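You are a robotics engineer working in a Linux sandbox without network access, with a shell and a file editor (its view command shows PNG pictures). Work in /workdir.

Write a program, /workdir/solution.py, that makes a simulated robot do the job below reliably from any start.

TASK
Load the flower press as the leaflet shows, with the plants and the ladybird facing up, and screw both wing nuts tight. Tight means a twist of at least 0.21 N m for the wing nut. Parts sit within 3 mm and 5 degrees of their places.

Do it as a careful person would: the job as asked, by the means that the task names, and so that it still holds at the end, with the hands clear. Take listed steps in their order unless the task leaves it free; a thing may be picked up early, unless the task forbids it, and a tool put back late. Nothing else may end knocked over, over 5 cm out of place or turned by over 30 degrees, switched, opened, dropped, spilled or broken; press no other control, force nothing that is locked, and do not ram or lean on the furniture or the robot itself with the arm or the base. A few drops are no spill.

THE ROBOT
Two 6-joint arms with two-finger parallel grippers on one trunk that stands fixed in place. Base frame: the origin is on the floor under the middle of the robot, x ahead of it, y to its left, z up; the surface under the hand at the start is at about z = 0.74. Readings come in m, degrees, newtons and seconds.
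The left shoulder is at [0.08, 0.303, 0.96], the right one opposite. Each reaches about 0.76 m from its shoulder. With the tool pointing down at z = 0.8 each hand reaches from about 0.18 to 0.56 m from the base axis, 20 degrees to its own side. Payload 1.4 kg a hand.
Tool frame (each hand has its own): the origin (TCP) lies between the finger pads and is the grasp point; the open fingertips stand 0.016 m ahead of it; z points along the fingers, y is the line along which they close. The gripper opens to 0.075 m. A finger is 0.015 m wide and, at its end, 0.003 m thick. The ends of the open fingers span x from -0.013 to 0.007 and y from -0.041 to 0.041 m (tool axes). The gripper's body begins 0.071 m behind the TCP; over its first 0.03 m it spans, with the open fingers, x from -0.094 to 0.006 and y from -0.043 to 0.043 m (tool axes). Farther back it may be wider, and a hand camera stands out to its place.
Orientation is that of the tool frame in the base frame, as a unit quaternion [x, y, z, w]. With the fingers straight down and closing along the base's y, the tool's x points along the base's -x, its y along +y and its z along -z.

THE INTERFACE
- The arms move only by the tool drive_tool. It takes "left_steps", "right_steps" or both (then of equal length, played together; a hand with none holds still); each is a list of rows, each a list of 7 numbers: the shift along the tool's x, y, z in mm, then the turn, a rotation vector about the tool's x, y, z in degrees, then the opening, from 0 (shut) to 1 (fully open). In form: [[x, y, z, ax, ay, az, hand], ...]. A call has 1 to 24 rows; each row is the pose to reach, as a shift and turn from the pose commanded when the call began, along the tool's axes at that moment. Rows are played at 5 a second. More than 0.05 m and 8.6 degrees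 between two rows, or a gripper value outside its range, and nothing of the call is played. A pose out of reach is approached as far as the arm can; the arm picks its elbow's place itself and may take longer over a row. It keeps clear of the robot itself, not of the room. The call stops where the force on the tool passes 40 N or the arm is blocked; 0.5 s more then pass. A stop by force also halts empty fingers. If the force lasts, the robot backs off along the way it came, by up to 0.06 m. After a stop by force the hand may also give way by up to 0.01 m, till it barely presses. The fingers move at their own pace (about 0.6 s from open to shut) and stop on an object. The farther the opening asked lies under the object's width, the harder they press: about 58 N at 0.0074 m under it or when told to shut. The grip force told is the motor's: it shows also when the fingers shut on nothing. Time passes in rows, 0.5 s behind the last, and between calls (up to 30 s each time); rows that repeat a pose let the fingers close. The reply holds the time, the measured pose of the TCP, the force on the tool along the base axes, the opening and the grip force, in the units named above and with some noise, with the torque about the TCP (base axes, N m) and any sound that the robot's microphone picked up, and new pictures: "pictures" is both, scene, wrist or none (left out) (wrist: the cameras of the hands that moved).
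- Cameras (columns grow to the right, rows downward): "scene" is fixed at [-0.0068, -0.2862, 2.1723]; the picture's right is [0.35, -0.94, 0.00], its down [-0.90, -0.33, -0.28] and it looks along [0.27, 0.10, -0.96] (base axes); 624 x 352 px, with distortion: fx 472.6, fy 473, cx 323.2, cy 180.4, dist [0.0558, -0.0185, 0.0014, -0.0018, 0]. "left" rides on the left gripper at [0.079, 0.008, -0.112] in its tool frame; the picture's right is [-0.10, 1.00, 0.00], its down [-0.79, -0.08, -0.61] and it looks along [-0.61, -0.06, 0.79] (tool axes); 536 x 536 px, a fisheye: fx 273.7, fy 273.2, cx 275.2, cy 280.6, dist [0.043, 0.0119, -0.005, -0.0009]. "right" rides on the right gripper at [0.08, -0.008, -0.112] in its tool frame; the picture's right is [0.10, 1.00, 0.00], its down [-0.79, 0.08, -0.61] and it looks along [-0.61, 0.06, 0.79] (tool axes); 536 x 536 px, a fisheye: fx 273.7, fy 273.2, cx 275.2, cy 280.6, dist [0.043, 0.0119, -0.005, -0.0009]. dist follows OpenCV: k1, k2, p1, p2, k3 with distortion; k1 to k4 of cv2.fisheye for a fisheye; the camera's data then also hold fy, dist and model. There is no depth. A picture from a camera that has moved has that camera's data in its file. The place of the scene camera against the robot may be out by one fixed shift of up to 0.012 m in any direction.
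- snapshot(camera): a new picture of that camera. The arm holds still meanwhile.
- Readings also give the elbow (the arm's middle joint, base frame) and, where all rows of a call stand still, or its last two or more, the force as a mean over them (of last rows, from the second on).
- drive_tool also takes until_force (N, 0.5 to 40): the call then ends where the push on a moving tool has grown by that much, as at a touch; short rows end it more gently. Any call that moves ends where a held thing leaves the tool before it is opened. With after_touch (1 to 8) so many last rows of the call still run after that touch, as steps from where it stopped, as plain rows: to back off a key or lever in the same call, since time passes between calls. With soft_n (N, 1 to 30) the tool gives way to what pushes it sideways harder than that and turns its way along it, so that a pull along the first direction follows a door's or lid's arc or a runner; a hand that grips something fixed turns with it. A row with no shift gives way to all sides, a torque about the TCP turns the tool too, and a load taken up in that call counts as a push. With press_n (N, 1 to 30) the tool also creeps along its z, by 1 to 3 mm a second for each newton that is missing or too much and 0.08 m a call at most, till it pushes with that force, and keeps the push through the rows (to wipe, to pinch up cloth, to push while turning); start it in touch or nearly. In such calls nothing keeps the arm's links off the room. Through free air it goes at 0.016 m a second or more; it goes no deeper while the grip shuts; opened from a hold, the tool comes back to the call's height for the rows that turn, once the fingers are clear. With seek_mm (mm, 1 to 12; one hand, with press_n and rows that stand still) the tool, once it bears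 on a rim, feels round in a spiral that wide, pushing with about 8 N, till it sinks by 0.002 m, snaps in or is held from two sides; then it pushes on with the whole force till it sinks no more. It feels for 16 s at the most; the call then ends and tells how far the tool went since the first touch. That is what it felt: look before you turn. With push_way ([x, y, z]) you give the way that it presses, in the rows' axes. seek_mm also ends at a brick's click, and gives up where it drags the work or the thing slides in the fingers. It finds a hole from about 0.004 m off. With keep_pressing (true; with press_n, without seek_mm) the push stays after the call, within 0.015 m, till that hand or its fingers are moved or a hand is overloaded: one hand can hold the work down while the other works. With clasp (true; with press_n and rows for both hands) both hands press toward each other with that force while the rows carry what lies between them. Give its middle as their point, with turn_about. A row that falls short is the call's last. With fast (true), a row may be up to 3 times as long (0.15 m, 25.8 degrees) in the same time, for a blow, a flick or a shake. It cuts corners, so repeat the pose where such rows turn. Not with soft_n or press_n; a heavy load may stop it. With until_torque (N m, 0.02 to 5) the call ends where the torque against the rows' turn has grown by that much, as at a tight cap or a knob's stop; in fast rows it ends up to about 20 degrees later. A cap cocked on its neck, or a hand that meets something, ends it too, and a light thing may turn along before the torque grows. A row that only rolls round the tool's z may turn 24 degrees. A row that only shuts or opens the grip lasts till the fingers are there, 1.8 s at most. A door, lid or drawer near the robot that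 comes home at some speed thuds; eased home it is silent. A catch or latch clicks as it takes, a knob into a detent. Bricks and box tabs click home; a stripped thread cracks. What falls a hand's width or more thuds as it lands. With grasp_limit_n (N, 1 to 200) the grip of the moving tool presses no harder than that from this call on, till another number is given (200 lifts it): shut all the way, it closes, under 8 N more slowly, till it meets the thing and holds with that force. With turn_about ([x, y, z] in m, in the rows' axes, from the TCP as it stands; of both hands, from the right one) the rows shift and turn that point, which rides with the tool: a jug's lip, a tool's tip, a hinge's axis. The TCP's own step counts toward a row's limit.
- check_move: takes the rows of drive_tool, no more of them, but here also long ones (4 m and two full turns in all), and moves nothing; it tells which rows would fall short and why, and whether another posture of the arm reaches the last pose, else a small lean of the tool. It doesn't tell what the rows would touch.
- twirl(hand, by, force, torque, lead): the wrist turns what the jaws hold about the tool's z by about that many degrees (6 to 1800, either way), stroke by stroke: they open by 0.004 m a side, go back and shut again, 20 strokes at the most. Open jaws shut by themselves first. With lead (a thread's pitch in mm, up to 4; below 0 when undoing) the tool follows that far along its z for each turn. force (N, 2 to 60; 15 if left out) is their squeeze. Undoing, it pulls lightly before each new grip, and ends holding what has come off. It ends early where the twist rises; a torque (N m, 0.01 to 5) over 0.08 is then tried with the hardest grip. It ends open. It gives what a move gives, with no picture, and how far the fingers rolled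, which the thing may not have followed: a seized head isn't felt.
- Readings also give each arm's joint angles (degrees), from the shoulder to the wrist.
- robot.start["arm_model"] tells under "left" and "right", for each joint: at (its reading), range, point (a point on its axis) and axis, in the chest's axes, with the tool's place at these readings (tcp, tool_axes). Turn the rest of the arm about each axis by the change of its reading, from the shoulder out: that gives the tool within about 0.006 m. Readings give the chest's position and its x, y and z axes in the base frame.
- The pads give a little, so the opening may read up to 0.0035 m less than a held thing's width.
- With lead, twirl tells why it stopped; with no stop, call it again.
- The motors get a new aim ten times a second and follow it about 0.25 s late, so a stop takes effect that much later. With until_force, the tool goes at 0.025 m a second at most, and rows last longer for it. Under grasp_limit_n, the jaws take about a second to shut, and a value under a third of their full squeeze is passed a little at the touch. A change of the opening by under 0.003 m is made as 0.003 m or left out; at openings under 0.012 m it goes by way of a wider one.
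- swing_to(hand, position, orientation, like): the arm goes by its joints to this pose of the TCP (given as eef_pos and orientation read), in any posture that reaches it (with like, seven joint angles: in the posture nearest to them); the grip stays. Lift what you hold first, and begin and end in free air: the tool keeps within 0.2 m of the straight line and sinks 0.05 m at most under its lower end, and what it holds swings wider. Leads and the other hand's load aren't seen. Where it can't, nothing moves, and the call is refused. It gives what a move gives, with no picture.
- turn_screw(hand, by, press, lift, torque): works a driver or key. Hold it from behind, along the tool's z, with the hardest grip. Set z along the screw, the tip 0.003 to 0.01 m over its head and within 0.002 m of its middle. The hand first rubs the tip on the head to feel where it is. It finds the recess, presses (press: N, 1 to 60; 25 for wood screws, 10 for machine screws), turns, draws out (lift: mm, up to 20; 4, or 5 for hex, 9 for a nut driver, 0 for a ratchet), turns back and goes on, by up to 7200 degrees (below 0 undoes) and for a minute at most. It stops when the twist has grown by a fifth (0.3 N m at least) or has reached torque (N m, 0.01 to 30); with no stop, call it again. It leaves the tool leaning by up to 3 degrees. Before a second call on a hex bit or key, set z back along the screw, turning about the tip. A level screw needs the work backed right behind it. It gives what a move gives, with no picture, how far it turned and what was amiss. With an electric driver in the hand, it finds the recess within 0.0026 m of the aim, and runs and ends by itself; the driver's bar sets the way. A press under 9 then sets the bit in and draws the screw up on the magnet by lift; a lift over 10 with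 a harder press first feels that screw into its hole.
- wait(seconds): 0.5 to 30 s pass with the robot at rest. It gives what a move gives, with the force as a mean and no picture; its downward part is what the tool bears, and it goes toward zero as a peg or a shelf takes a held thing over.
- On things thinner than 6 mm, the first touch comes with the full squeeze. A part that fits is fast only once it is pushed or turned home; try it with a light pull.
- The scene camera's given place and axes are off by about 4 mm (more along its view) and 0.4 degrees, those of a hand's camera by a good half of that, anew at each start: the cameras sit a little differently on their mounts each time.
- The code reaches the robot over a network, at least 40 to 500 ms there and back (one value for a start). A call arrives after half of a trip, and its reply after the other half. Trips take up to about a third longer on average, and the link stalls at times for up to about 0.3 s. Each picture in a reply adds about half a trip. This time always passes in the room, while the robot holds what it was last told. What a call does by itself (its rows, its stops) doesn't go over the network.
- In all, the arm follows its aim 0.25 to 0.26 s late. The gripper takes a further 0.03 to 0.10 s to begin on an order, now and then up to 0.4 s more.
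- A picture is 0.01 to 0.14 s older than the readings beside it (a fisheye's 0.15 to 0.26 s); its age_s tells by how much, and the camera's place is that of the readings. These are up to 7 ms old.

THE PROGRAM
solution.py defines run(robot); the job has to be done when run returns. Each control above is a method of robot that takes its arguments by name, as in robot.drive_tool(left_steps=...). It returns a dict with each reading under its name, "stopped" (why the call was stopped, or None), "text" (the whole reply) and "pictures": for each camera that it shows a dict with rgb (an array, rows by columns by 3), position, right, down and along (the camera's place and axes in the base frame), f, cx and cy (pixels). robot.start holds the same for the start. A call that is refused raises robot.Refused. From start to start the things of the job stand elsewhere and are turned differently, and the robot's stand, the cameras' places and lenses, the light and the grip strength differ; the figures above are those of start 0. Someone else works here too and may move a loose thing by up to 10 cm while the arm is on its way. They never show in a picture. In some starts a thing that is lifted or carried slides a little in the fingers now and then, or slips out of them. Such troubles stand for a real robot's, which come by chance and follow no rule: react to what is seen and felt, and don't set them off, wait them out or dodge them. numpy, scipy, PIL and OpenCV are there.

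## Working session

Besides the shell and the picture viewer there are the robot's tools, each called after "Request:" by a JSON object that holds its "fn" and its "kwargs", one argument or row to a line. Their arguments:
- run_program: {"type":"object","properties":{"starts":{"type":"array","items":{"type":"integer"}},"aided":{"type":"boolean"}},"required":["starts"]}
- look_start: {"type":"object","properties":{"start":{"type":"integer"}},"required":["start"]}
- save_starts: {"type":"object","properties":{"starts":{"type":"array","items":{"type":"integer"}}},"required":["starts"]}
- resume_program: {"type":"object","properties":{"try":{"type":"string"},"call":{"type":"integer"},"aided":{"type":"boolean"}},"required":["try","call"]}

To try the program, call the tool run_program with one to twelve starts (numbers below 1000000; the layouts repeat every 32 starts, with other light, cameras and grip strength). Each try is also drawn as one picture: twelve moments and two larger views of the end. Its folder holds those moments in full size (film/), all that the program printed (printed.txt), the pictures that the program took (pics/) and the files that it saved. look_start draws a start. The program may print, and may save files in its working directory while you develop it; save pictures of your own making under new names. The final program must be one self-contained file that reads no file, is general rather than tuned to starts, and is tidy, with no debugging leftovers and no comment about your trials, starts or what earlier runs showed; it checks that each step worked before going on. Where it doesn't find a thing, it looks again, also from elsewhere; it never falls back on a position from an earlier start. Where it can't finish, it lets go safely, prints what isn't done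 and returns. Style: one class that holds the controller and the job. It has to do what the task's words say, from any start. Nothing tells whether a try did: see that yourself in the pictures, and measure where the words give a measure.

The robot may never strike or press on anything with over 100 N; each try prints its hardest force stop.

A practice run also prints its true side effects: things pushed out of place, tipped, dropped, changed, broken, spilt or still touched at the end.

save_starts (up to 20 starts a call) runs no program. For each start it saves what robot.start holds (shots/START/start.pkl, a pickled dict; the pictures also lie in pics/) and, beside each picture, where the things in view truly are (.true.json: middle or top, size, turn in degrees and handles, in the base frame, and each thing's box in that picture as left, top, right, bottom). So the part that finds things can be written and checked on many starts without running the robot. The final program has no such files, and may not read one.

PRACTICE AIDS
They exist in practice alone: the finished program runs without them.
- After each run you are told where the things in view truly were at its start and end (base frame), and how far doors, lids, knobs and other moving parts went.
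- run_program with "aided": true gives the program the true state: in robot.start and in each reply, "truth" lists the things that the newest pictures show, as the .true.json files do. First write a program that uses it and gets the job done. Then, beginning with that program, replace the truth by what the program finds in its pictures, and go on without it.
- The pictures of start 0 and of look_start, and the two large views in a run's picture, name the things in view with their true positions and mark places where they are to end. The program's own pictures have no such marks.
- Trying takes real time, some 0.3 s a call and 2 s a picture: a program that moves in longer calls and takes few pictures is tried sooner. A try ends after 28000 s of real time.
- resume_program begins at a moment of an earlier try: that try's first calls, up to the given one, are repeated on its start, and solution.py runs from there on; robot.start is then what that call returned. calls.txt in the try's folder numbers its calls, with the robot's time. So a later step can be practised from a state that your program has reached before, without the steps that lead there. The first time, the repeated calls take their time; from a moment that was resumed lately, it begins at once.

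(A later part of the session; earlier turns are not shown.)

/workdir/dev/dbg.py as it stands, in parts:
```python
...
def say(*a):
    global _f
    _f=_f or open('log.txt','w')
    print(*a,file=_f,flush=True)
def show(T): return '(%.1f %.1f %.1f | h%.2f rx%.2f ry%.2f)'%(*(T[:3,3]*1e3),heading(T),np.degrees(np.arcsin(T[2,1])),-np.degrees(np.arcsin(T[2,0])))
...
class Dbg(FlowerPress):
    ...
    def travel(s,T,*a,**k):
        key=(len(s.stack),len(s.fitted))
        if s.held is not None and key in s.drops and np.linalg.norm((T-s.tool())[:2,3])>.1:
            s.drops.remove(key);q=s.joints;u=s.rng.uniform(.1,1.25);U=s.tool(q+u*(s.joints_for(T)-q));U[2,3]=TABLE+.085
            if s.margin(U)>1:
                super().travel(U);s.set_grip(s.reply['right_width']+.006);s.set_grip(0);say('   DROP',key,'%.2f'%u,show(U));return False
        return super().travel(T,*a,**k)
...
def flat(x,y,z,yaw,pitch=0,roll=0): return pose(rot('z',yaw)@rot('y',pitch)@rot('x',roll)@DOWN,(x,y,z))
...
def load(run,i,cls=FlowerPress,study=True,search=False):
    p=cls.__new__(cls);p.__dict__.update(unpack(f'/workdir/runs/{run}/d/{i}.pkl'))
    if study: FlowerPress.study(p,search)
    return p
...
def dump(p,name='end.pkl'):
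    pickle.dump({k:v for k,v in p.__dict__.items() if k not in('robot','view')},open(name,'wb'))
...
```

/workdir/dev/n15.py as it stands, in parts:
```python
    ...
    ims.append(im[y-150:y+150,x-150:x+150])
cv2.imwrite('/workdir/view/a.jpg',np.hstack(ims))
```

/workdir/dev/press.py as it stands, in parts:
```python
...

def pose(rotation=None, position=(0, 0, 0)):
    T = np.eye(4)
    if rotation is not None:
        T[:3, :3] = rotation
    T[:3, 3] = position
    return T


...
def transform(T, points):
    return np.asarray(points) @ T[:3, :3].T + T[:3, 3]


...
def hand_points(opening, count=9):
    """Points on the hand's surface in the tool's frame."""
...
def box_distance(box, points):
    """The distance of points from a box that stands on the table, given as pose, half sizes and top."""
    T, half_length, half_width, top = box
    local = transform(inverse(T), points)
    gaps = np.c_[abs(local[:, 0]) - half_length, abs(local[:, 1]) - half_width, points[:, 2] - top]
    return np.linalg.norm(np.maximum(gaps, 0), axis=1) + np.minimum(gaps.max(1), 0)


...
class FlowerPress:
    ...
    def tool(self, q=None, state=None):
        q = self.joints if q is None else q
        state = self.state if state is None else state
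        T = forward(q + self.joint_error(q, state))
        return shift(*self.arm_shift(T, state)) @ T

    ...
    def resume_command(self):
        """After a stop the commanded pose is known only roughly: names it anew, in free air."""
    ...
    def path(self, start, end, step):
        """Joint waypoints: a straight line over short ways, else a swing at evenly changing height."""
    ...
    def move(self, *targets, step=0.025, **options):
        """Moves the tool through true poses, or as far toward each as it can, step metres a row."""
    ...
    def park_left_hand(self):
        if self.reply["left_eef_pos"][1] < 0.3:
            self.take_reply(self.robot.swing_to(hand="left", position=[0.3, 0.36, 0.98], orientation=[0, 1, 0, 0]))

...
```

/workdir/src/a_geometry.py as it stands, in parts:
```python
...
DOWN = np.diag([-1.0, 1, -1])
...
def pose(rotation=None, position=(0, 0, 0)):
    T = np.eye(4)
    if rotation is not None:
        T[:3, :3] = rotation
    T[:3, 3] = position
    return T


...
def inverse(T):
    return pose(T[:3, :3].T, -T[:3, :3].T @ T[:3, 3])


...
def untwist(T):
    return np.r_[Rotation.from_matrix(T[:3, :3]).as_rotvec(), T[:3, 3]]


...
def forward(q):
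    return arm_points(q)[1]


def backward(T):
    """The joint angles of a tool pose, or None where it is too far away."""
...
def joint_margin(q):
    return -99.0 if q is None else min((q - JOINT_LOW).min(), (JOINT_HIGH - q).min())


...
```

```bash
cd /workdir; ls runs/044_start216; cat runs/044_start216/printed.txt; grep -vn "drive_tool$" runs/044_start216/calls.txt | cut -c1-250; ls runs/044_start216/pics | wc -l; ls runs/044_start216/pics | tail -4
```

```text
calls.txt
film
film.png
pics
printed.txt
solution.py
Not done: a wing nut can't be found. 5 of 5 sheets are loaded and 1 of 2 wing nuts are tight.
1:1 1.6 s swing_to
259:259 601.8 s swing_to
382:382 916.4 s swing_to
408:408 978.2 s swing_to
888:888 2211.6 s swing_to
1013:1013 2492.2 s swing_to
394
991_right.json
991_right.png
994_right.json
994_right.png
```

View /workdir/runs/044_start216/film.png

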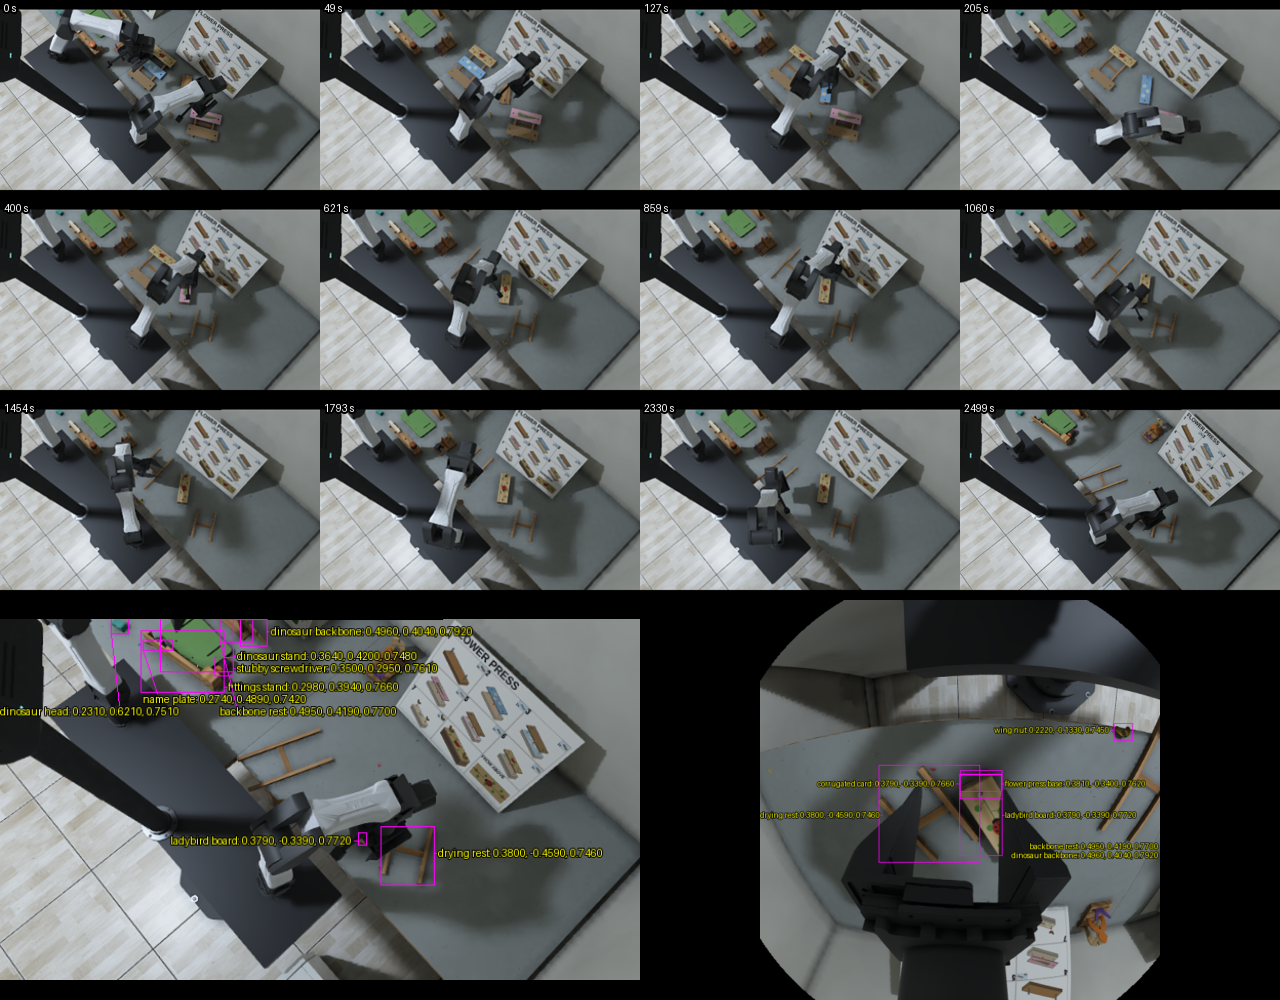

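```bash
cd /workdir && cat runs/044_start216/pics/994_right.json | tr -d '\n ' | cut -c1-600; echo; cat > dev/pc.py <<'E'
# pc.py RUN from to [step] [cols] [size]: contact sheet of a final run's pictures, with the tool's place
import sys,glob,json,cv2,numpy as np
run,a,b=sys.argv[1],int(sys.argv[2]),int(sys.argv[3]);step,cols,size=(list(map(int,sys.argv[4:]))+[1,6,230][len(sys.argv)-4:])
fs=sorted((int(f.split('/')[-1].split('_')[0]),f) for f in glob.glob(f'/workdir/runs/{run}/pics/*_right.png'))
fs=[x for x in fs if a<=x[0]<=b][::step];ims=[]
for n,f in fs:
    j=json.load(open(f[:-3]+'json'));R=np.array([j['right'],j['down'],j['along']]).T
    M=np.array([[.1,1,0],[-.79,.08,-.61],[-.61,.06,.79]]).T;Rt=R@M.T;p=np.array(j['position'])-Rt@[.08,-.008,-.112]
    im=cv2.resize(cv2.imread(f),(size,size),interpolation=cv2.INTER_AREA);cv2.putText(im,'%d: %.0f %.0f %.0f'%(n,*p*1e3),(2,size-6),0,.45,(0,255,255),1);ims.append(im)
ims+=[ims[0]*0]*(-len(ims)%cols)
cv2.imwrite('/workdir/view/a.jpg',np.vstack([np.hstack(ims[k:k+cols]) for k in range(0,len(ims),cols)]));print([n for n,_ in fs])
E
python dev/pc.py 044_start216 380 1015 3 7 200
```

```text
{"position":[0.2519,-0.1805,0.9589],"right":[-0.7268,-0.5485,-0.4135],"down":[-0.6859,0.6112,0.3949],"along":[0.0362,0.5707,-0.8204],"f":273.7,"cx":275.2,"cy":280.6,"fy":273.2,"dist":[0.043,0.0119,-0.005,-0.0009],"model":"fisheye","age_s":0.202}

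[382, 403, 439, 447, 463, 472, 496, 525, 533, 558, 584, 601, 608, 639, 646, 678, 687, 697, 726, 746, 752, 773, 792, 801, 810, 847, 855, 889, 898, 923, 931, 940, 949, 957, 991]
```

View /workdir/view/a.jpg

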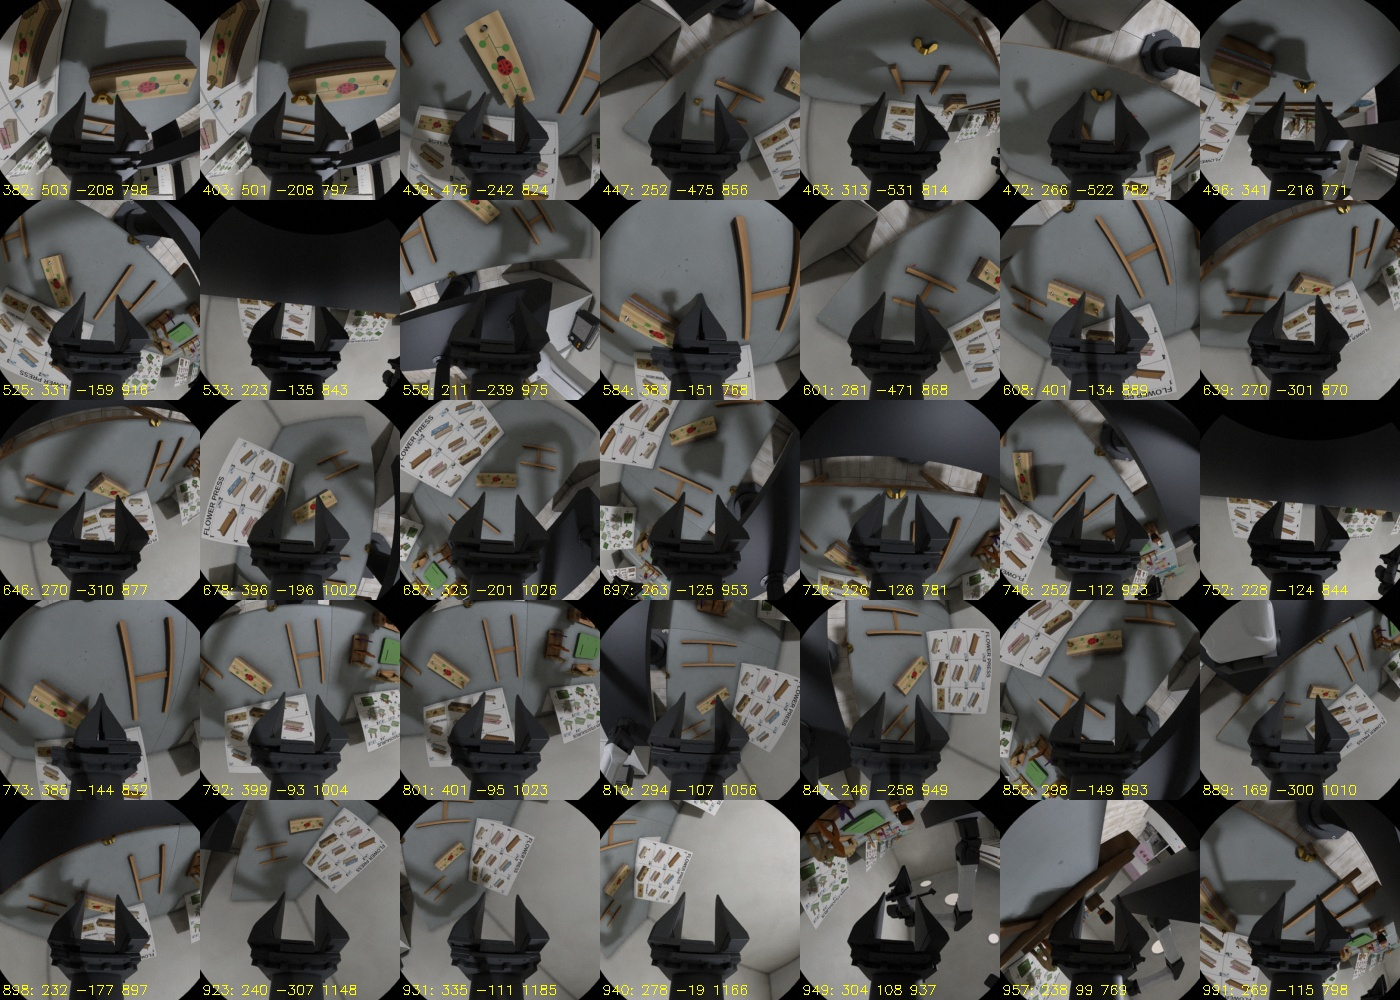

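```bash
cd /workdir && python dev/pc.py 044_start216 470 580 1 4 340; sed -n 494,526p runs/044_start216/calls.txt | awk '{printf "%s:%s ",$1,$2}'
```

```text
[470, 472, 482, 494, 496, 507, 522, 525, 528, 530, 533, 535, 538, 558, 561, 564]
494:1184.5 495:1185.7 496:1186.8 497:1188.4 498:1189.6 499:1191.0 500:1195.1 501:1196.3 502:1198.7 503:1200.1 504:1201.3 505:1202.6 506:1207.8 507:1208.8 508:1209.8 509:1210.8 510:1212.4 511:1214.0 512:1215.5 513:1217.1 514:1219.2 515:1224.7 516:1230.3 517:1231.8 518:1233.9 519:1237.7 520:1238.7 521:1244.4 522:1245.5 523:1246.8 524:1249.1 525:1250.7 526:1252.3 
```

View /workdir/view/a.jpg

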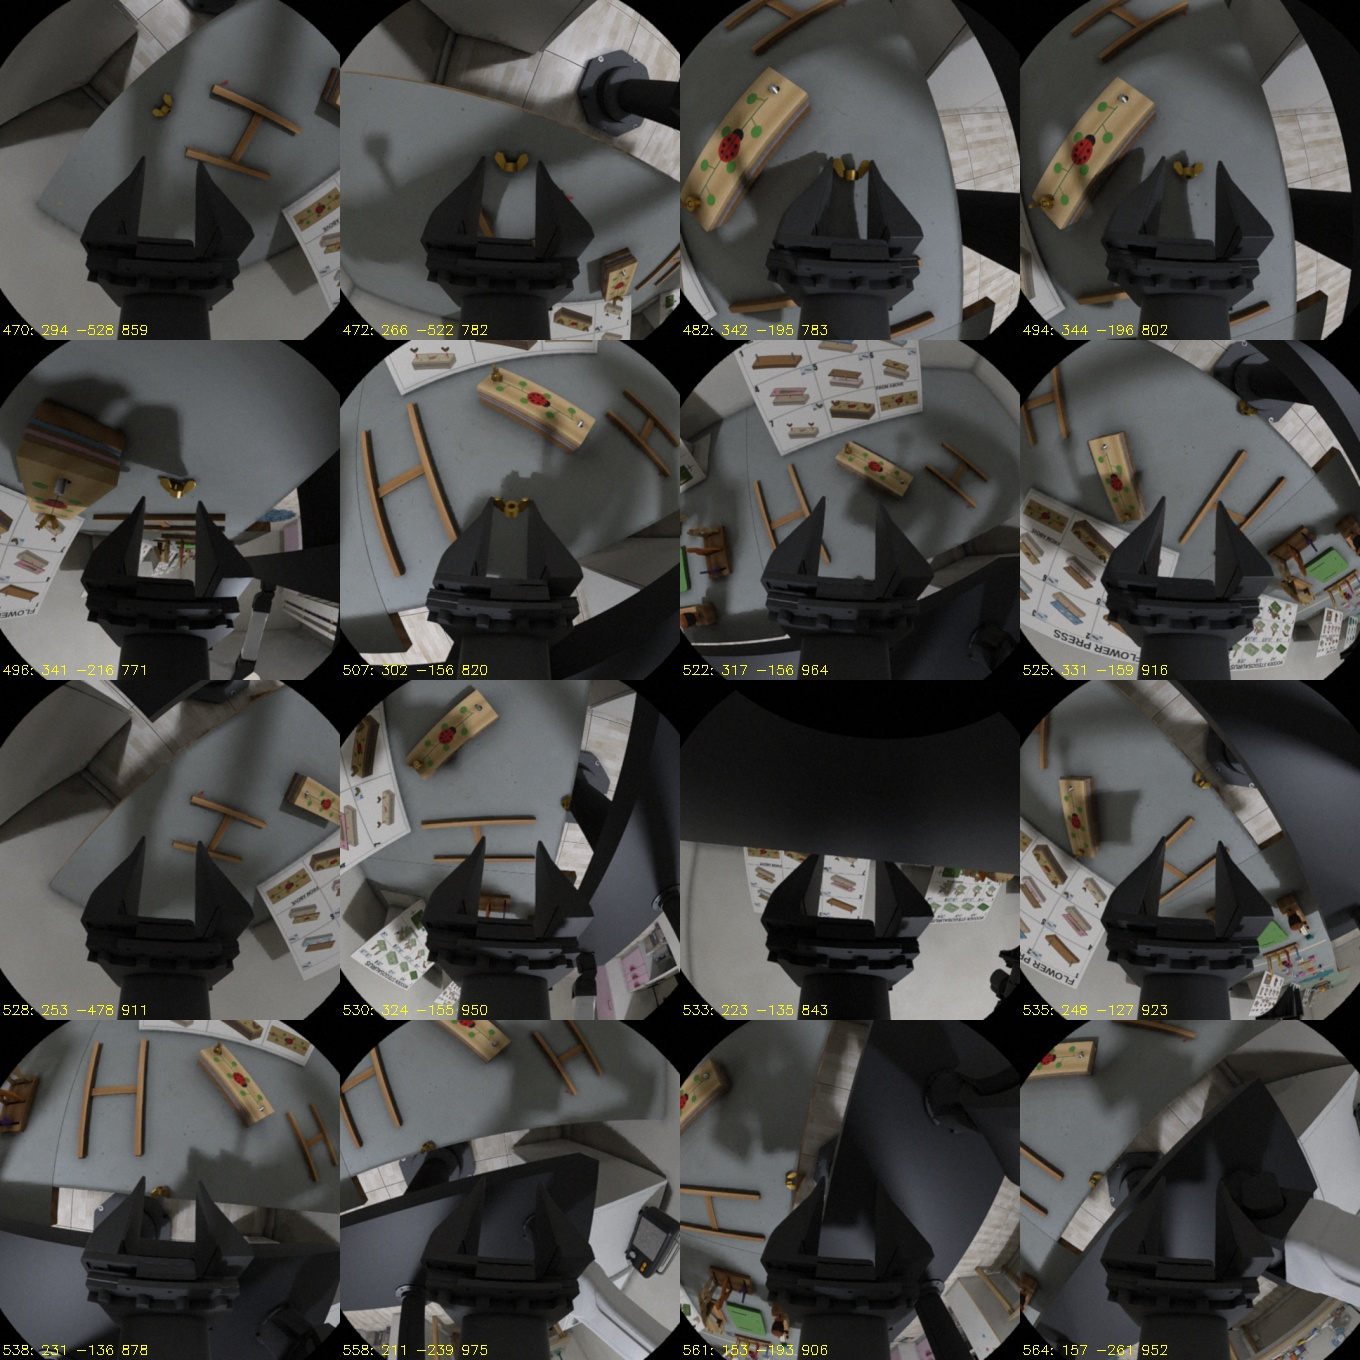

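```bash
cd /workdir && cp solution.py dev/final_044.py && sed -n 75,232p src/a_geometry.py && cat > solution.py <<'E'
import sys;sys.path.insert(0,'/workdir/dev')
from dbg import *
def run(robot):
    p=Dbg(robot);p.park_left_hand();p.travel(pose(DOWN,(.3,-.25,.9)))
    rng=np.random.default_rng(0);out=[]
    while len(out)<900:
        P=rng.uniform([.16,-.65,.755],[.42,.08,.82 if len(out)%3 else 1.0])
        T=flat(*P,rng.uniform(-180,180),rng.uniform(-50,50))
        q=backward(T)
        if joint_margin(q)<3: continue
        s=untwist(inverse(p.command)@T)
        try: r=robot.check_move(right_steps=[[*map(float,1000*s[3:]),*map(float,np.degrees(s[:3])),1.0]]);t=r['text']
        except robot.Refused as e: t='REFUSED %s'%e
        out.append((T,q,t))
    pickle.dump(out,open('probe.pkl','wb'));say(list(r))
    p.verbose=True
    bad=[o for o in out if o[2]!=max(set(x[2] for x in out),key=[x[2] for x in out].count) and o[0][2,3]>.8 and o[0][0,3]<.3 and o[0][1,3]<-.1]
    for T,q,t in bad[:4]:
        p.move(p.tool(q));say(t,'\n',p.reply['text'],'\n',list(p.reply),q,p.joints)
        p.command=forward(p.joints);p.resume_command();p.travel(pose(DOWN,(.3,-.25,.92)))
E
```

```text
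        return np.array([[1, 0, 0], [0, c, -s], [0, s, c]])
    if axis == "y":
        return np.array([[c, 0, s], [0, 1, 0], [-s, 0, c]])
    return np.array([[c, -s, 0], [s, c, 0], [0, 0, 1]])


def pose(rotation=None, position=(0, 0, 0)):
    T = np.eye(4)
    if rotation is not None:
        T[:3, :3] = rotation
    T[:3, 3] = position
    return T


def shift(x=0.0, y=0.0, z=0.0):
    return pose(None, (x, y, z))


def inverse(T):
    return pose(T[:3, :3].T, -T[:3, :3].T @ T[:3, 3])


def transform(T, points):
    return np.asarray(points) @ T[:3, :3].T + T[:3, 3]


def twist(x):
    """The pose for a rotation vector in radians followed by a shift."""
    return pose(cv2.Rodrigues(np.array(x[:3], float))[0], x[3:])


def untwist(T):
    return np.r_[Rotation.from_matrix(T[:3, :3]).as_rotvec(), T[:3, 3]]


def heading(T):
    return np.degrees(np.arctan2(T[1, 0], T[0, 0]))


def bearing(point):
    return np.degrees(np.arctan2(point[1] - ARM_FOOT[1], point[0] - ARM_FOOT[0]))


def reach_of(point):
    return np.hypot(point[0] - ARM_FOOT[0], point[1] - ARM_FOOT[1])


def tilt(T):
    return np.degrees(np.arccos(np.clip(T[2, 2], -1, 1)))


def swing_of(in_tool):
    """The lean of the hand at which a nut that lies so in it is upright."""
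    return np.degrees(np.arctan2(in_tool[0, 2], -in_tool[2, 2]))


def wrap(angle, period=360.0):
    return (angle + period / 2) % period - period / 2


def spiral(attempt):
    """How far beside its aim an attempt feels for a hole: the first two go for the aim itself."""
    return 0.0009 * np.sqrt(max(attempt - 1, 0)) * np.array([np.cos(2.4 * attempt), np.sin(2.4 * attempt), 0])


def arm_points(q):
    """Shoulder, elbow, forearm end and wrist centre, and the tool's pose, at joint angles q."""
    plane = rot("z", q[0])
    forearm = q[1] + q[2] - 90
    shoulder = ARM_FOOT + plane @ [0.02, 0, 0]
    elbow = shoulder + plane @ rot("y", q[1]) @ [0, 0, 0.264]
    end = elbow + plane @ rot("y", forearm) @ [0.245, 0, 0.06]
    last = plane @ rot("y", forearm + q[3])
    wrist = end + 0.074 * last[:, 0]
    R = last @ rot("z", 90 - q[4]) @ rot("x", q[5]) @ FLANGE
    return (shoulder, elbow, end, wrist), pose(R, wrist + R @ WRIST_TO_TCP)


def forward(q):
    return arm_points(q)[1]


def backward(T):
    """The joint angles of a tool pose, or None where it is too far away."""
    w = T[:3, 3] - T[:3, :3] @ WRIST_TO_TCP - ARM_FOOT
    q1 = np.degrees(np.arctan2(w[1], w[0]))
    M = rot("z", -q1) @ T[:3, :3] @ FLANGE.T
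    pitch = np.degrees(np.arctan2(-M[2, 0], M[0, 0]))
    lean = np.degrees(np.arcsin(np.clip(M[1, 0], -1, 1)))
    N = rot("z", -lean) @ rot("y", -pitch) @ M
    r = np.hypot(w[0], w[1]) - 0.02 - 0.074 * np.cos(np.radians(pitch))
    z = w[2] + 0.074 * np.sin(np.radians(pitch))
    upper, lower = 0.264, np.hypot(0.245, 0.06)
    cosine = (r * r + z * z - upper ** 2 - lower ** 2) / (2 * upper * lower)
    if abs(cosine) > 1:
        return None
    bend = np.arccos(cosine)
    q2 = np.degrees(np.arctan2(r, z) - np.arctan2(lower * np.sin(bend), upper + lower * cosine))
    q3 = np.degrees(bend + np.arctan2(0.06, 0.245))
    q6 = np.degrees(np.arctan2(N[2, 1], N[1, 1]))
    return np.array([q1, q2, q3, pitch - (q2 + q3 - 90), 90 - lean, q6])


def arm_span(T):
    """The line from the shoulder to the forearm's end at a tool pose."""
    wrist = T[:3, 3] - T[:3, :3] @ WRIST_TO_TCP - ARM_FOOT
    outward = wrist * [1, 1, 0] / np.hypot(wrist[0], wrist[1])
    last = outward * (outward @ T[:3, 2]) + [0, 0, T[2, 2]]
    return wrist - 0.02 * outward - 0.074 * last / np.linalg.norm(last)


def joint_margin(q):
    return -99.0 if q is None else min((q - JOINT_LOW).min(), (JOINT_HIGH - q).min())


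def gravity_torques(q):
    """Roughly what the arm's weight puts on each joint, in N m."""
    (shoulder, elbow, end, wrist), T = arm_points(q)
    side = rot("z", q[0])[:, 1]
    lean_axis = np.cross(side, wrist - end) / 0.074
    masses = ((1.0, (shoulder + elbow) / 2), (1.0, (elbow + end) / 2),
              (0.45, 0.3 * end + 0.7 * wrist), (1.0, wrist + 0.048 * T[:3, 2]))
    torques = np.zeros(6)
    for j, (point, axis) in enumerate(((shoulder, side), (elbow, side), (end, side), (wrist, lean_axis))):
        lever = sum(mass * (centre - point) for mass, centre in masses[j:])
        torques[j + 1] = 9.81 * (lever[0] * axis[1] - lever[1] * axis[0])
    return torques


def jacobian(function, x, step, columns=None):
    """A function's value and its numerical derivative."""
    value = function(x)
    J = np.zeros((len(value), len(x)))
    for k in range(len(x)) if columns is None else columns:
        moved = x.copy()
        moved[k] += step
        J[:, k] = (function(moved) - value) / step
    return value, J


def read_tool(reply):
    return pose(Rotation.from_quat(reply["right_orientation"]).as_matrix(), reply["right_eef_pos"])


def read_joints(reply):
    """The joint angles that agree best with all the rounded readings of a reply."""
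    told, tool = np.delete(reply["right_joint angles"], 2), read_tool(reply)

    def misfit(q):
        points, T = arm_points(q)
        error = untwist(inverse(tool) @ T)
        return np.r_[(q - told) / 0.04, error[:3] / 7e-4, error[3:] / 7e-5,
                     (points[1] - reply["right_elbow"]) / 2e-4]

    error, J = jacobian(misfit, told, 1e-3)
    return told - np.linalg.lstsq(J, error, rcond=None)[0]
```

Request:
{"fn": "run_program", "kwargs": {
  "starts": [31],
  "aided": true
}}

```text
start 31: the program ran to its end; ended at 236 s after 913 calls; force stops 0; side effects: none; picture: runs/045_start31/film.png
truly, at the start (base frame, m): flower press base middle [0.574, -0.288, 0.762], turned -178.0 degrees; daisy blotter middle [0.599, -0.022, 0.753], turned -65.0 degrees; corrugated card middle [0.542, -0.523, 0.754], turned -85.0 degrees; fern blotter middle [0.632, -0.515, 0.753], turned -85.0 degrees; corrugated card middle [0.517, -0.06, 0.754], turned -65.0 degrees; ladybird board middle [0.68, 0.017, 0.756], turned -65.0 degrees; wing nut middle [0.42, -0.139, 0.747], turned 179.0 degrees; wing nut middle [0.566, -0.379, 0.747], turned -77.0 degrees; stubby screwdriver middle [0.383, 0.271, 0.792], turned 86.0 degrees; cross screw middle [0.383, 0.37, 0.752], turned 90.0 degrees; cross screw middle [0.383, 0.33, 0.752], turned 110.0 degrees; fittings stand middle [0.383, 0.379, 0.758], turned -90.0 degrees; name plate middle [0.383, 0.475, 0.762], turned -90.0 degrees; dinosaur stand middle [0.514, 0.42, 0.748], turned -90.0 degrees; tail spike piece middle [0.482, 0.185, 0.768], turned 0.0 degrees; radio middle [-0.05, -0.748, 0.896], turned 180.0 degrees
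truly, at the end (base frame, m): flower press base middle [0.574, -0.288, 0.762], turned -178.0 degrees; daisy blotter middle [0.599, -0.022, 0.753], turned -65.0 degrees; corrugated card middle [0.542, -0.523, 0.754], turned -85.0 degrees; fern blotter middle [0.632, -0.515, 0.753], turned -85.0 degrees; corrugated card middle [0.517, -0.06, 0.754], turned -65.0 degrees; ladybird board middle [0.68, 0.017, 0.756], turned -65.0 degrees; wing nut middle [0.42, -0.139, 0.747], turned 179.0 degrees; wing nut middle [0.566, -0.379, 0.747], turned -77.0 degrees; stubby screwdriver middle [0.383, 0.271, 0.792], turned 86.0 degrees; cross screw middle [0.383, 0.37, 0.752], turned 90.0 degrees; cross screw middle [0.383, 0.33, 0.752], turned 110.0 degrees; fittings stand middle [0.383, 0.379, 0.758], turned -90.0 degrees; name plate middle [0.383, 0.475, 0.762], turned -90.0 degrees; dinosaur stand middle [0.514, 0.42, 0.748], turned -90.0 degrees; tail spike piece middle [0.482, 0.185, 0.768], turned 0.0 degrees; orange rib middle [0.528, 0.185, 0.793], turned 0.0 degrees
```

```bash
cd /workdir && cut -c1-420 runs/045_start31/log.txt | grep -v "^left_\|^chest" | head -60; python - <<'E'
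import pickle,re,collections
o=pickle.load(open('/workdir/runs/045_start31/probe.pkl','rb'))
c=collections.Counter(re.sub(r'-?[\d.]+','#',x[2])[:330] for x in o)
for k,v in c.most_common(12): print(v,k)
E
```

```text
['stopped', 'text', 'every row is in reach', 'truth', 'pictures']
  call 2 t 206.6 tool (170.0 -514.8 823.3 | h-121.24 rx0.47 ry34.52) w 0.075 F [0.0, 0.9, 1.6] 0.03  
right hand would fall short: row 1 (row 1: the arm would meet the robot's body; short by 0.105 m and 43.0 degrees; another posture of the arm reaches the last pose) 
 time: 206.6
right_eef_pos: [0.1697, -0.5127, 0.8186]
right_orientation: [0.833, 0.464, 0.264, -0.146]
right_contact_force: [0.0, 0.9, 1.6]
right_mean force: [-0.36, 0.84, 1.49]
right_ft_torque: [-0.03, 0.03, 0.03]
right_width: 0.075
right_grip_force: 0.1
right_joint angles: [-82.9, 37.6, 0.0, 110.1, 61.0, 68.8, 33.3]
right_elbow: [0.0822, -0.4798, 1.169]
right joints allow a turn about the tool's z of: [80.0, -160.0]
 ['stopped', 'text', 'time', 'left_eef_pos', 'left_orientation', 'left_contact_force', 'left_mean force', 'left_ft_torque', 'left_width', 'left_grip_force', 'left_joint angles', 'left_elbow', 'right_eef_pos', 'right_orientation', 'right_contact_force', 'right_mean force', 'right_ft_torque', 'right_width', 'right_grip_force', 'right_joint angles', 'right_elbow', "right joints allow a turn about the tool's z of", 'ches
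> resume_command 2
  call 3 t 207.5 tool (170.3 -515.1 824.4 | h-121.24 rx0.48 ry34.59) w 0.075 F [0.5, 2.2, -0.6] 0.01  
< resume_command 3 None
  call 4 t 212.9 tool (299.5 -250.7 920.9 | h-0.34 rx-0.21 ry-0.18) w 0.075 F [3.6, 0.8, 0.7] -0.04  
  call 5 t 216.2 tool (224.5 -143.4 844.0 | h101.30 rx-0.14 ry0.71) w 0.075 F [1.0, 0.0, 0.8] -0.01  
right hand would fall short: row 1 (row 1: the arm would meet the robot's body; short by 0.06 m and 43.0 degrees; no clear posture reaches the last pose from here) 
 time: 216.2
right_eef_pos: [0.2232, -0.1448, 0.8371]
right_orientation: [0.774, -0.633, 0.007, 0.01]
right_contact_force: [1.0, 0.0, 0.8]
right_ft_torque: [0.0, 0.05, -0.01]
right_width: 0.075
right_grip_force: 0.1
right_joint angles: [52.5, 6.6, 0.0, 132.4, 42.1, 90.7, -48.9]
right_elbow: [0.091, -0.2599, 1.222]
right hand out of reach, approached as far as the arm can: row 13 (row 13: the arm would meet the robot's body; short by 0.008 m and 6.0 degrees)
right joints allow a turn about the tool's z of: [180.0, 0.0]
 ['stopped', 'text', 'time', 'left_eef_pos', 'left_orientation', 'left_contact_force', 'left_ft_torque', 'left_width', 'left_grip_force', 'left_joint angles', 'left_elbow', 'right_eef_pos', 'right_orientation', 'right_contact_force', 'right_ft_torque', 'right_width', 'right_grip_force', 'right_joint angles', 'right_elbow', 'right hand out of reach, approached as far as the arm can', "right joints allow a turn about t
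> resume_command 5
  call 6 t 217.1 tool (223.6 -145.5 844.6 | h101.75 rx0.25 ry1.07) w 0.075 F [-0.4, -1.3, -1.4] 0.05  
< resume_command 6 None
  call 7 t 221.5 tool (298.4 -250.1 919.4 | h-0.07 rx0.04 ry0.54) w 0.075 F [-2.4, -0.4, -1.1] 0.02  
  call 8 t 224.0 tool (192.2 -367.3 848.0 | h23.47 rx-1.16 ry13.35) w 0.075 F [3.7, 1.8, 0.0] -0.05  
right hand would fall short: row 1 (row 1: the arm would meet the robot's body; short by 0.016 m and 3.0 degrees; no clear posture reaches the last pose from here) 
 time: 224.0
right_eef_pos: [0.1893, -0.3674, 0.8421]
right_orientation: [-0.203, 0.971, -0.031, -0.121]
right_contact_force: [3.7, 1.8, 0.0]
right_ft_torque: [0.03, 0.04, -0.05]
right_width: 0.075
right_grip_force: 0.1
right_joint angles: [-8.9, 1.5, 0.0, 141.4, 48.9, 98.2, -31.7]
right_elbow: [0.087, -0.304, 1.2241]
right hand out of reach, approached as far as the arm can: row 9 (row 9: the arm would meet the robot's body; short by 0.013 m and 2.0 degrees)
right joints allow a turn about the tool's z of: [30.0, 0.0]
 ['stopped', 'text', 'time', 'left_eef_pos', 'left_orientation', 'left_contact_force', 'left_ft_torque', 'left_width', 'left_grip_force', 'left_joint angles', 'left_elbow', 'right_eef_pos', 'right_orientation', 'right_contact_force', 'right_ft_torque', 'right_width', 'right_grip_force', 'right_joint angles', 'right_elbow', 'right hand out of reach, approached as far as the arm can', "right joints allow a turn about t
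> resume_command 8
  call 9 t 224.9 tool (190.7 -367.1 848.5 | h23.73 rx-1.00 ry13.73) w 0.075 F [0.4, -0.2, -2.7] 0.04  
< resume_command 9 None
  call 10 t 228.3 tool (298.3 -248.3 919.9 | h0.05 rx0.04 ry0.46) w 0.075 F [-2.8, -1.7, -0.6] 0.06  
  call 11 t 231.6 tool (284.7 -249.9 844.7 | h-11.38 rx-2.43 ry-39.97) w 0.075 F [2.5, 1.1, -0.7] 0.05  
right hand would fall short: row 1 (row 1: the arm would meet the robot's body; short by 0.01 m and 6.0 degrees; no clear posture reaches the last pose from here; it does with the tool turned by [-4.0, 12.0, -8.0] degrees about the base axes) 
 time: 231.6
right_eef_pos: [0.2835, -0.2505, 0.8371]
right_orientation: [0.101, 0.936, -0.064, 0.331]
743 every row is in reach
76 right hand would fall short: row # (row #: the arm would meet the robot's body; short by # m and # degrees; no clear posture reaches the last pose from here; it does with the tool turned by [#, #, #] degrees about the base axes)
73 right hand would fall short: row # (row #: the arm would meet the robot's body; short by # m and # degrees; no clear posture reaches the last pose from here)
6 right hand would fall short: row # (row #: the arm would meet the robot's body; short by # m and # degrees; another posture of the arm reaches the last pose)
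1 right hand would fall short: row # (row #: joint # at its end (# is at the shoulder); short by # m and # degrees; no clear posture reaches the last pose from here)
1 right hand would fall short: row # (row #: joint # at its end (# is at the shoulder); short by # m and # degrees; another posture of the arm reaches the last pose)
```

```bash
cd /workdir && grep -n "def hand_points" -A22 src/b_vision.py; grep -n "def box_distance" -A10 src/b_vision.py; cat > dev/trunk.py <<'E'
import sys;sys.path.insert(0,'/workdir/dev')
from dbg import *
from scipy.optimize import minimize
o=[x for x in pickle.load(open('/workdir/runs/045_start31/probe.pkl','rb')) if 'joint' not in x[2]]
Ts=np.array([x[0] for x in o]);y=np.array(['meet' in x[2] for x in o])
def dist(v):
    X,Z,Y=v[:3];pts=[];rad=[]
    for x,yy,z,r in v[3:].reshape(-1,4):
        pts+=[(x,yy,z),(x,-yy,z)];rad+=[r,r]
    P=np.einsum('nij,kj->nki',Ts[:,:3,:3],np.array(pts))+Ts[:,None,:3,3]
    d=np.stack([P[...,0]-X,P[...,2]-Z,-Y-P[...,1]],-1)
    return np.linalg.norm(np.maximum(d,0),axis=-1)+np.minimum(d.max(-1),0)-np.array(rad)
v0=np.array([.16,.9,.5, .08,.01,-.112,.03, -.09,.04,-.09,.01, -.044,0,-.166,.04])
best=None
for k in range(12):
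    v=v0+np.random.default_rng(k).normal(0,.012,len(v0))*(k>0)
    for s in(.01,.004,.002):
        f=lambda v:np.logaddexp(0,np.where(y,1,-1)*dist(v).min(1)/s).sum()+(((v-v0)[3:]/.02)**2).sum()
        r=minimize(f,v,method='BFGS',options=dict(eps=1e-5));v=r.x
    if best is None or r.fun<best.fun: best=r
v=best.x;D=dist(v);d=D.min(1);print(best.fun,v*1e3);print('bad largest',np.sort(d[y])[-12:]*1e3,'ok smallest',np.sort(d[~y])[:12]*1e3);print(np.bincount(D[y].argmin(1)//2))
E
python dev/trunk.py
```

```text
424:def hand_points(opening, count=9):
425-    """Points on the hand's surface in the tool's frame."""
426-    share = np.linspace(0, 1, count)[:, None] ** 2
427-    lines = []
428-    for side in (-1, 1):
429-        for inner, outer in ((0, 0), (0.004, 0.026)):
430-            a, b = side * (opening / 2 + inner), side * (opening / 2 + outer)
431-            lines += [(corner + [0, a, 0], (x, b, -0.066)) for corner, x in zip(TIP_CORNERS, (-0.088, 0.008))]
432-    for x, y, z in ((-0.094, 0.05, -0.071), (0.008, 0.05, -0.071), (-0.094, 0.05, -0.11), (0.05, 0.03, -0.085),
433-                    (0.075, 0.025, -0.09), (0.1, 0.025, -0.11), (0.105, 0.025, -0.135)):
434-        lines += [((x, 0, z), (x, -y, z)), ((x, 0, z), (x, y, z))]
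435-    return np.concatenate([np.array(a) + share * np.subtract(b, a) for a, b in lines])
436-
437-
438-def box_distance(box, points):
439-    """The distance of points from a box that stands on the table, given as pose, half sizes and top."""
440-    T, half_length, half_width, top = box
441-    local = transform(inverse(T), points)
442-    gaps = np.c_[abs(local[:, 0]) - half_length, abs(local[:, 1]) - half_width, points[:, 2] - top]
443-    return np.linalg.norm(np.maximum(gaps, 0), axis=1) + np.minimum(gaps.max(1), 0)
444-
445-
438:def box_distance(box, points):
439-    """The distance of points from a box that stands on the table, given as pose, half sizes and top."""
440-    T, half_length, half_width, top = box
441-    local = transform(inverse(T), points)
442-    gaps = np.c_[abs(local[:, 0]) - half_length, abs(local[:, 1]) - half_width, points[:, 2] - top]
443-    return np.linalg.norm(np.maximum(gaps, 0), axis=1) + np.minimum(gaps.max(1), 0)
444-
445-
146.64509410362837 [ 161.20  898.17  471.87   80.03   14.88 -153.86    0.38 -103.46   41.25  -75.32    1.84   -7.64   37.87  -56.35   29.54]
bad largest [-0.83 -0.44 -0.13  1.00  1.76  3.97  5.84  6.67  9.06 20.21 25.70 65.28] ok smallest [-12.34  -8.65  -5.03  -1.77  -1.63  -1.58  -1.44  -0.89  -0.47  -0.28  -0.26  -0.08]
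[ 26  38  91]
```

```bash
cd /workdir && cat > dev/trunk2.py <<'E'
import sys;sys.path.insert(0,'/workdir/dev')
from dbg import *
o=[x for x in pickle.load(open('/workdir/runs/045_start31/probe.pkl','rb')) if 'joint' not in x[2] and 'another' not in x[2]]
y=np.array(['meet' in x[2] for x in o]);H=hand_points(.075,2)
for name,H in (('plain',H),('plus',np.vstack([H,[(.085,s*.02,-.16) for s in(-1,1)]])),('plus2',np.vstack([H,[(.085,s*.02,-.16) for s in(-1,1)],[(.02,s*.065,-.07) for s in(-1,1)]]))):
  P=[transform(x[0],H) for x in o];res=[]
  for X in np.arange(.145,.181,.005):
    for Z in np.arange(.86,.93,.005):
      for Y in (.45,.48,.6):
        d=np.array([box_distance((np.eye(4),X,Y,Z),p).min() for p in P]);res.append((((d<0)!=y).sum(),X,Z,Y,d))
  res.sort(key=lambda r:r[0])
  for n,X,Z,Y,d in res[:2]: print(name,n,'%.3f %.3f %.2f'%(X,Z,Y),np.sort(d[y])[-8:]*1e3,np.sort(d[~y])[:8]*1e3)
d=res[0][4]
for k in np.argsort(-d*y)[:6]: print(show(o[k][0]@pose(DOWN)),o[k][1],'%.0f'%(1e3*d[k]),o[k][2][78:112])
E
python dev/trunk2.py
```

```text
plain 31 0.160 0.860 0.45 [  5.58   8.45   9.40  11.05  12.61  24.19  54.34  96.44] [-17.95 -13.93  -9.87  -9.53  -8.12  -6.71  -6.17  -5.18]
plain 32 0.160 0.865 0.45 [  4.19   4.40   5.58   9.37  11.05  19.19  54.34  92.45] [-17.95 -13.93 -11.17 -10.13  -9.87  -9.53  -8.95  -8.12]
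plus 31 0.160 0.860 0.45 [  5.58   8.45   9.40  11.05  12.61  24.19  54.34  96.44] [-17.95 -13.93  -9.87  -9.53  -8.12  -7.56  -7.14  -6.17]
plus 32 0.160 0.865 0.45 [  4.19   4.40   5.58   9.37  11.05  19.19  54.34  92.45] [-17.95 -13.93 -11.17 -10.13  -9.87  -9.53  -8.95  -8.12]
plus2 32 0.155 0.860 0.45 [  8.34   9.40  10.58  14.37  16.05  24.19  59.34  97.45] [-13.93 -12.95  -8.87  -6.17  -5.13  -4.53  -3.99  -3.95]
plus2 33 0.155 0.865 0.45 [  5.53   6.73   7.42   9.37  16.05  19.19  59.34  92.45] [-13.93 -12.95 -11.17 -10.13  -8.87  -7.97  -4.53  -3.99]
(249.5 -314.9 912.2 | h3.93 rx0.00 ry-27.45) [ -6.56 -34.90 145.63  42.21  85.19  -9.32] 97 ; short by 0.018 m and 6.0 degrees
(223.1 -289.7 867.6 | h-10.74 rx0.00 ry-13.93) [  3.39 -23.92 148.53  41.87  93.37  13.73] 59 ; short by 0.023 m and 4.0 degrees
(179.9 -319.2 904.8 | h107.96 rx0.00 ry38.95) [ 55.66 -12.47 151.31  67.47 119.83 -45.17] 24 ; short by 0.011 m and 9.0 degrees
(215.9 47.4 778.4 | h128.45 rx0.00 ry-34.53) [ 57.56  31.43 115.54  20.33  57.61 -67.19] 16 ; short by 0.029 m and 11.0 degree
(189.9 36.2 809.7 | h-20.29 rx0.00 ry-6.64) [  64.99   29.20  107.31   42.94   96.62   85.25] 14 ; short by 0.013 m and 1.0 degrees
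(190.7 -247.6 806.0 | h-30.67 rx0.00 ry-1.48) [ 11.04  -7.81 155.26  31.45  90.98  41.70] 11 ; short by 0.01 m and 2.0 degrees;
```

```bash
cd /workdir && sed -i 's/np.arange(.86,.93,.005)/np.arange(.82,.88,.005)/; s/(.45,.48,.6)/(.4,.42,.45)/' dev/trunk2.py && python dev/trunk2.py
```

```text
plain 29 0.160 0.855 0.45 [  5.58  10.41  11.05  12.61  14.40  29.19  54.34  98.39] [-17.95 -13.93  -9.53  -8.12  -6.71  -5.64  -4.95  -4.78]
plain 30 0.160 0.850 0.45 [   9.94   10.41   11.05   12.61   19.40   34.19   54.34  100.56] [-17.95 -13.93  -9.53  -8.12  -6.71  -4.95  -4.78  -4.37]
plus 29 0.160 0.855 0.45 [  5.58  10.41  11.05  12.61  14.40  29.19  54.34  98.39] [-17.95 -13.93  -9.53  -8.12  -7.56  -7.14  -5.64  -4.95]
plus 30 0.160 0.850 0.45 [   9.94   10.41   11.05   12.61   19.40   34.19   54.34  100.56] [-17.95 -13.93  -9.53  -8.12  -6.89  -6.71  -4.95  -4.78]
plus2 29 0.155 0.855 0.45 [  10.58   13.31   14.40   16.05   17.61   29.19   59.34  102.45] [-13.93 -12.95  -5.64  -4.53  -3.99  -3.12  -2.56  -2.14]
plus2 31 0.160 0.855 0.42 [ 11.05  12.61  14.40  16.59  26.42  29.19  54.34  98.39] [-17.95  -8.99  -8.12  -7.56  -7.14  -6.58  -4.37  -3.85]
(249.5 -314.9 912.2 | h3.93 rx0.00 ry-27.45) [ -6.56 -34.90 145.63  42.21  85.19  -9.32] 102 ; short by 0.018 m and 6.0 degrees
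(223.1 -289.7 867.6 | h-10.74 rx0.00 ry-13.93) [  3.39 -23.92 148.53  41.87  93.37  13.73] 59 ; short by 0.023 m and 4.0 degrees
(179.9 -319.2 904.8 | h107.96 rx0.00 ry38.95) [ 55.66 -12.47 151.31  67.47 119.83 -45.17] 29 ; short by 0.011 m and 9.0 degrees
(189.9 36.2 809.7 | h-20.29 rx0.00 ry-6.64) [  64.99   29.20  107.31   42.94   96.62   85.25] 18 ; short by 0.013 m and 1.0 degrees
(215.9 47.4 778.4 | h128.45 rx0.00 ry-34.53) [ 57.56  31.43 115.54  20.33  57.61 -67.19] 16 ; short by 0.029 m and 11.0 degree
(229.6 -357.2 787.4 | h-117.08 rx0.00 ry-11.33) [-21.99  -1.27 154.20  28.09 101.29  95.19] 14 ; short by 0.017 m and 11.0 degree
```

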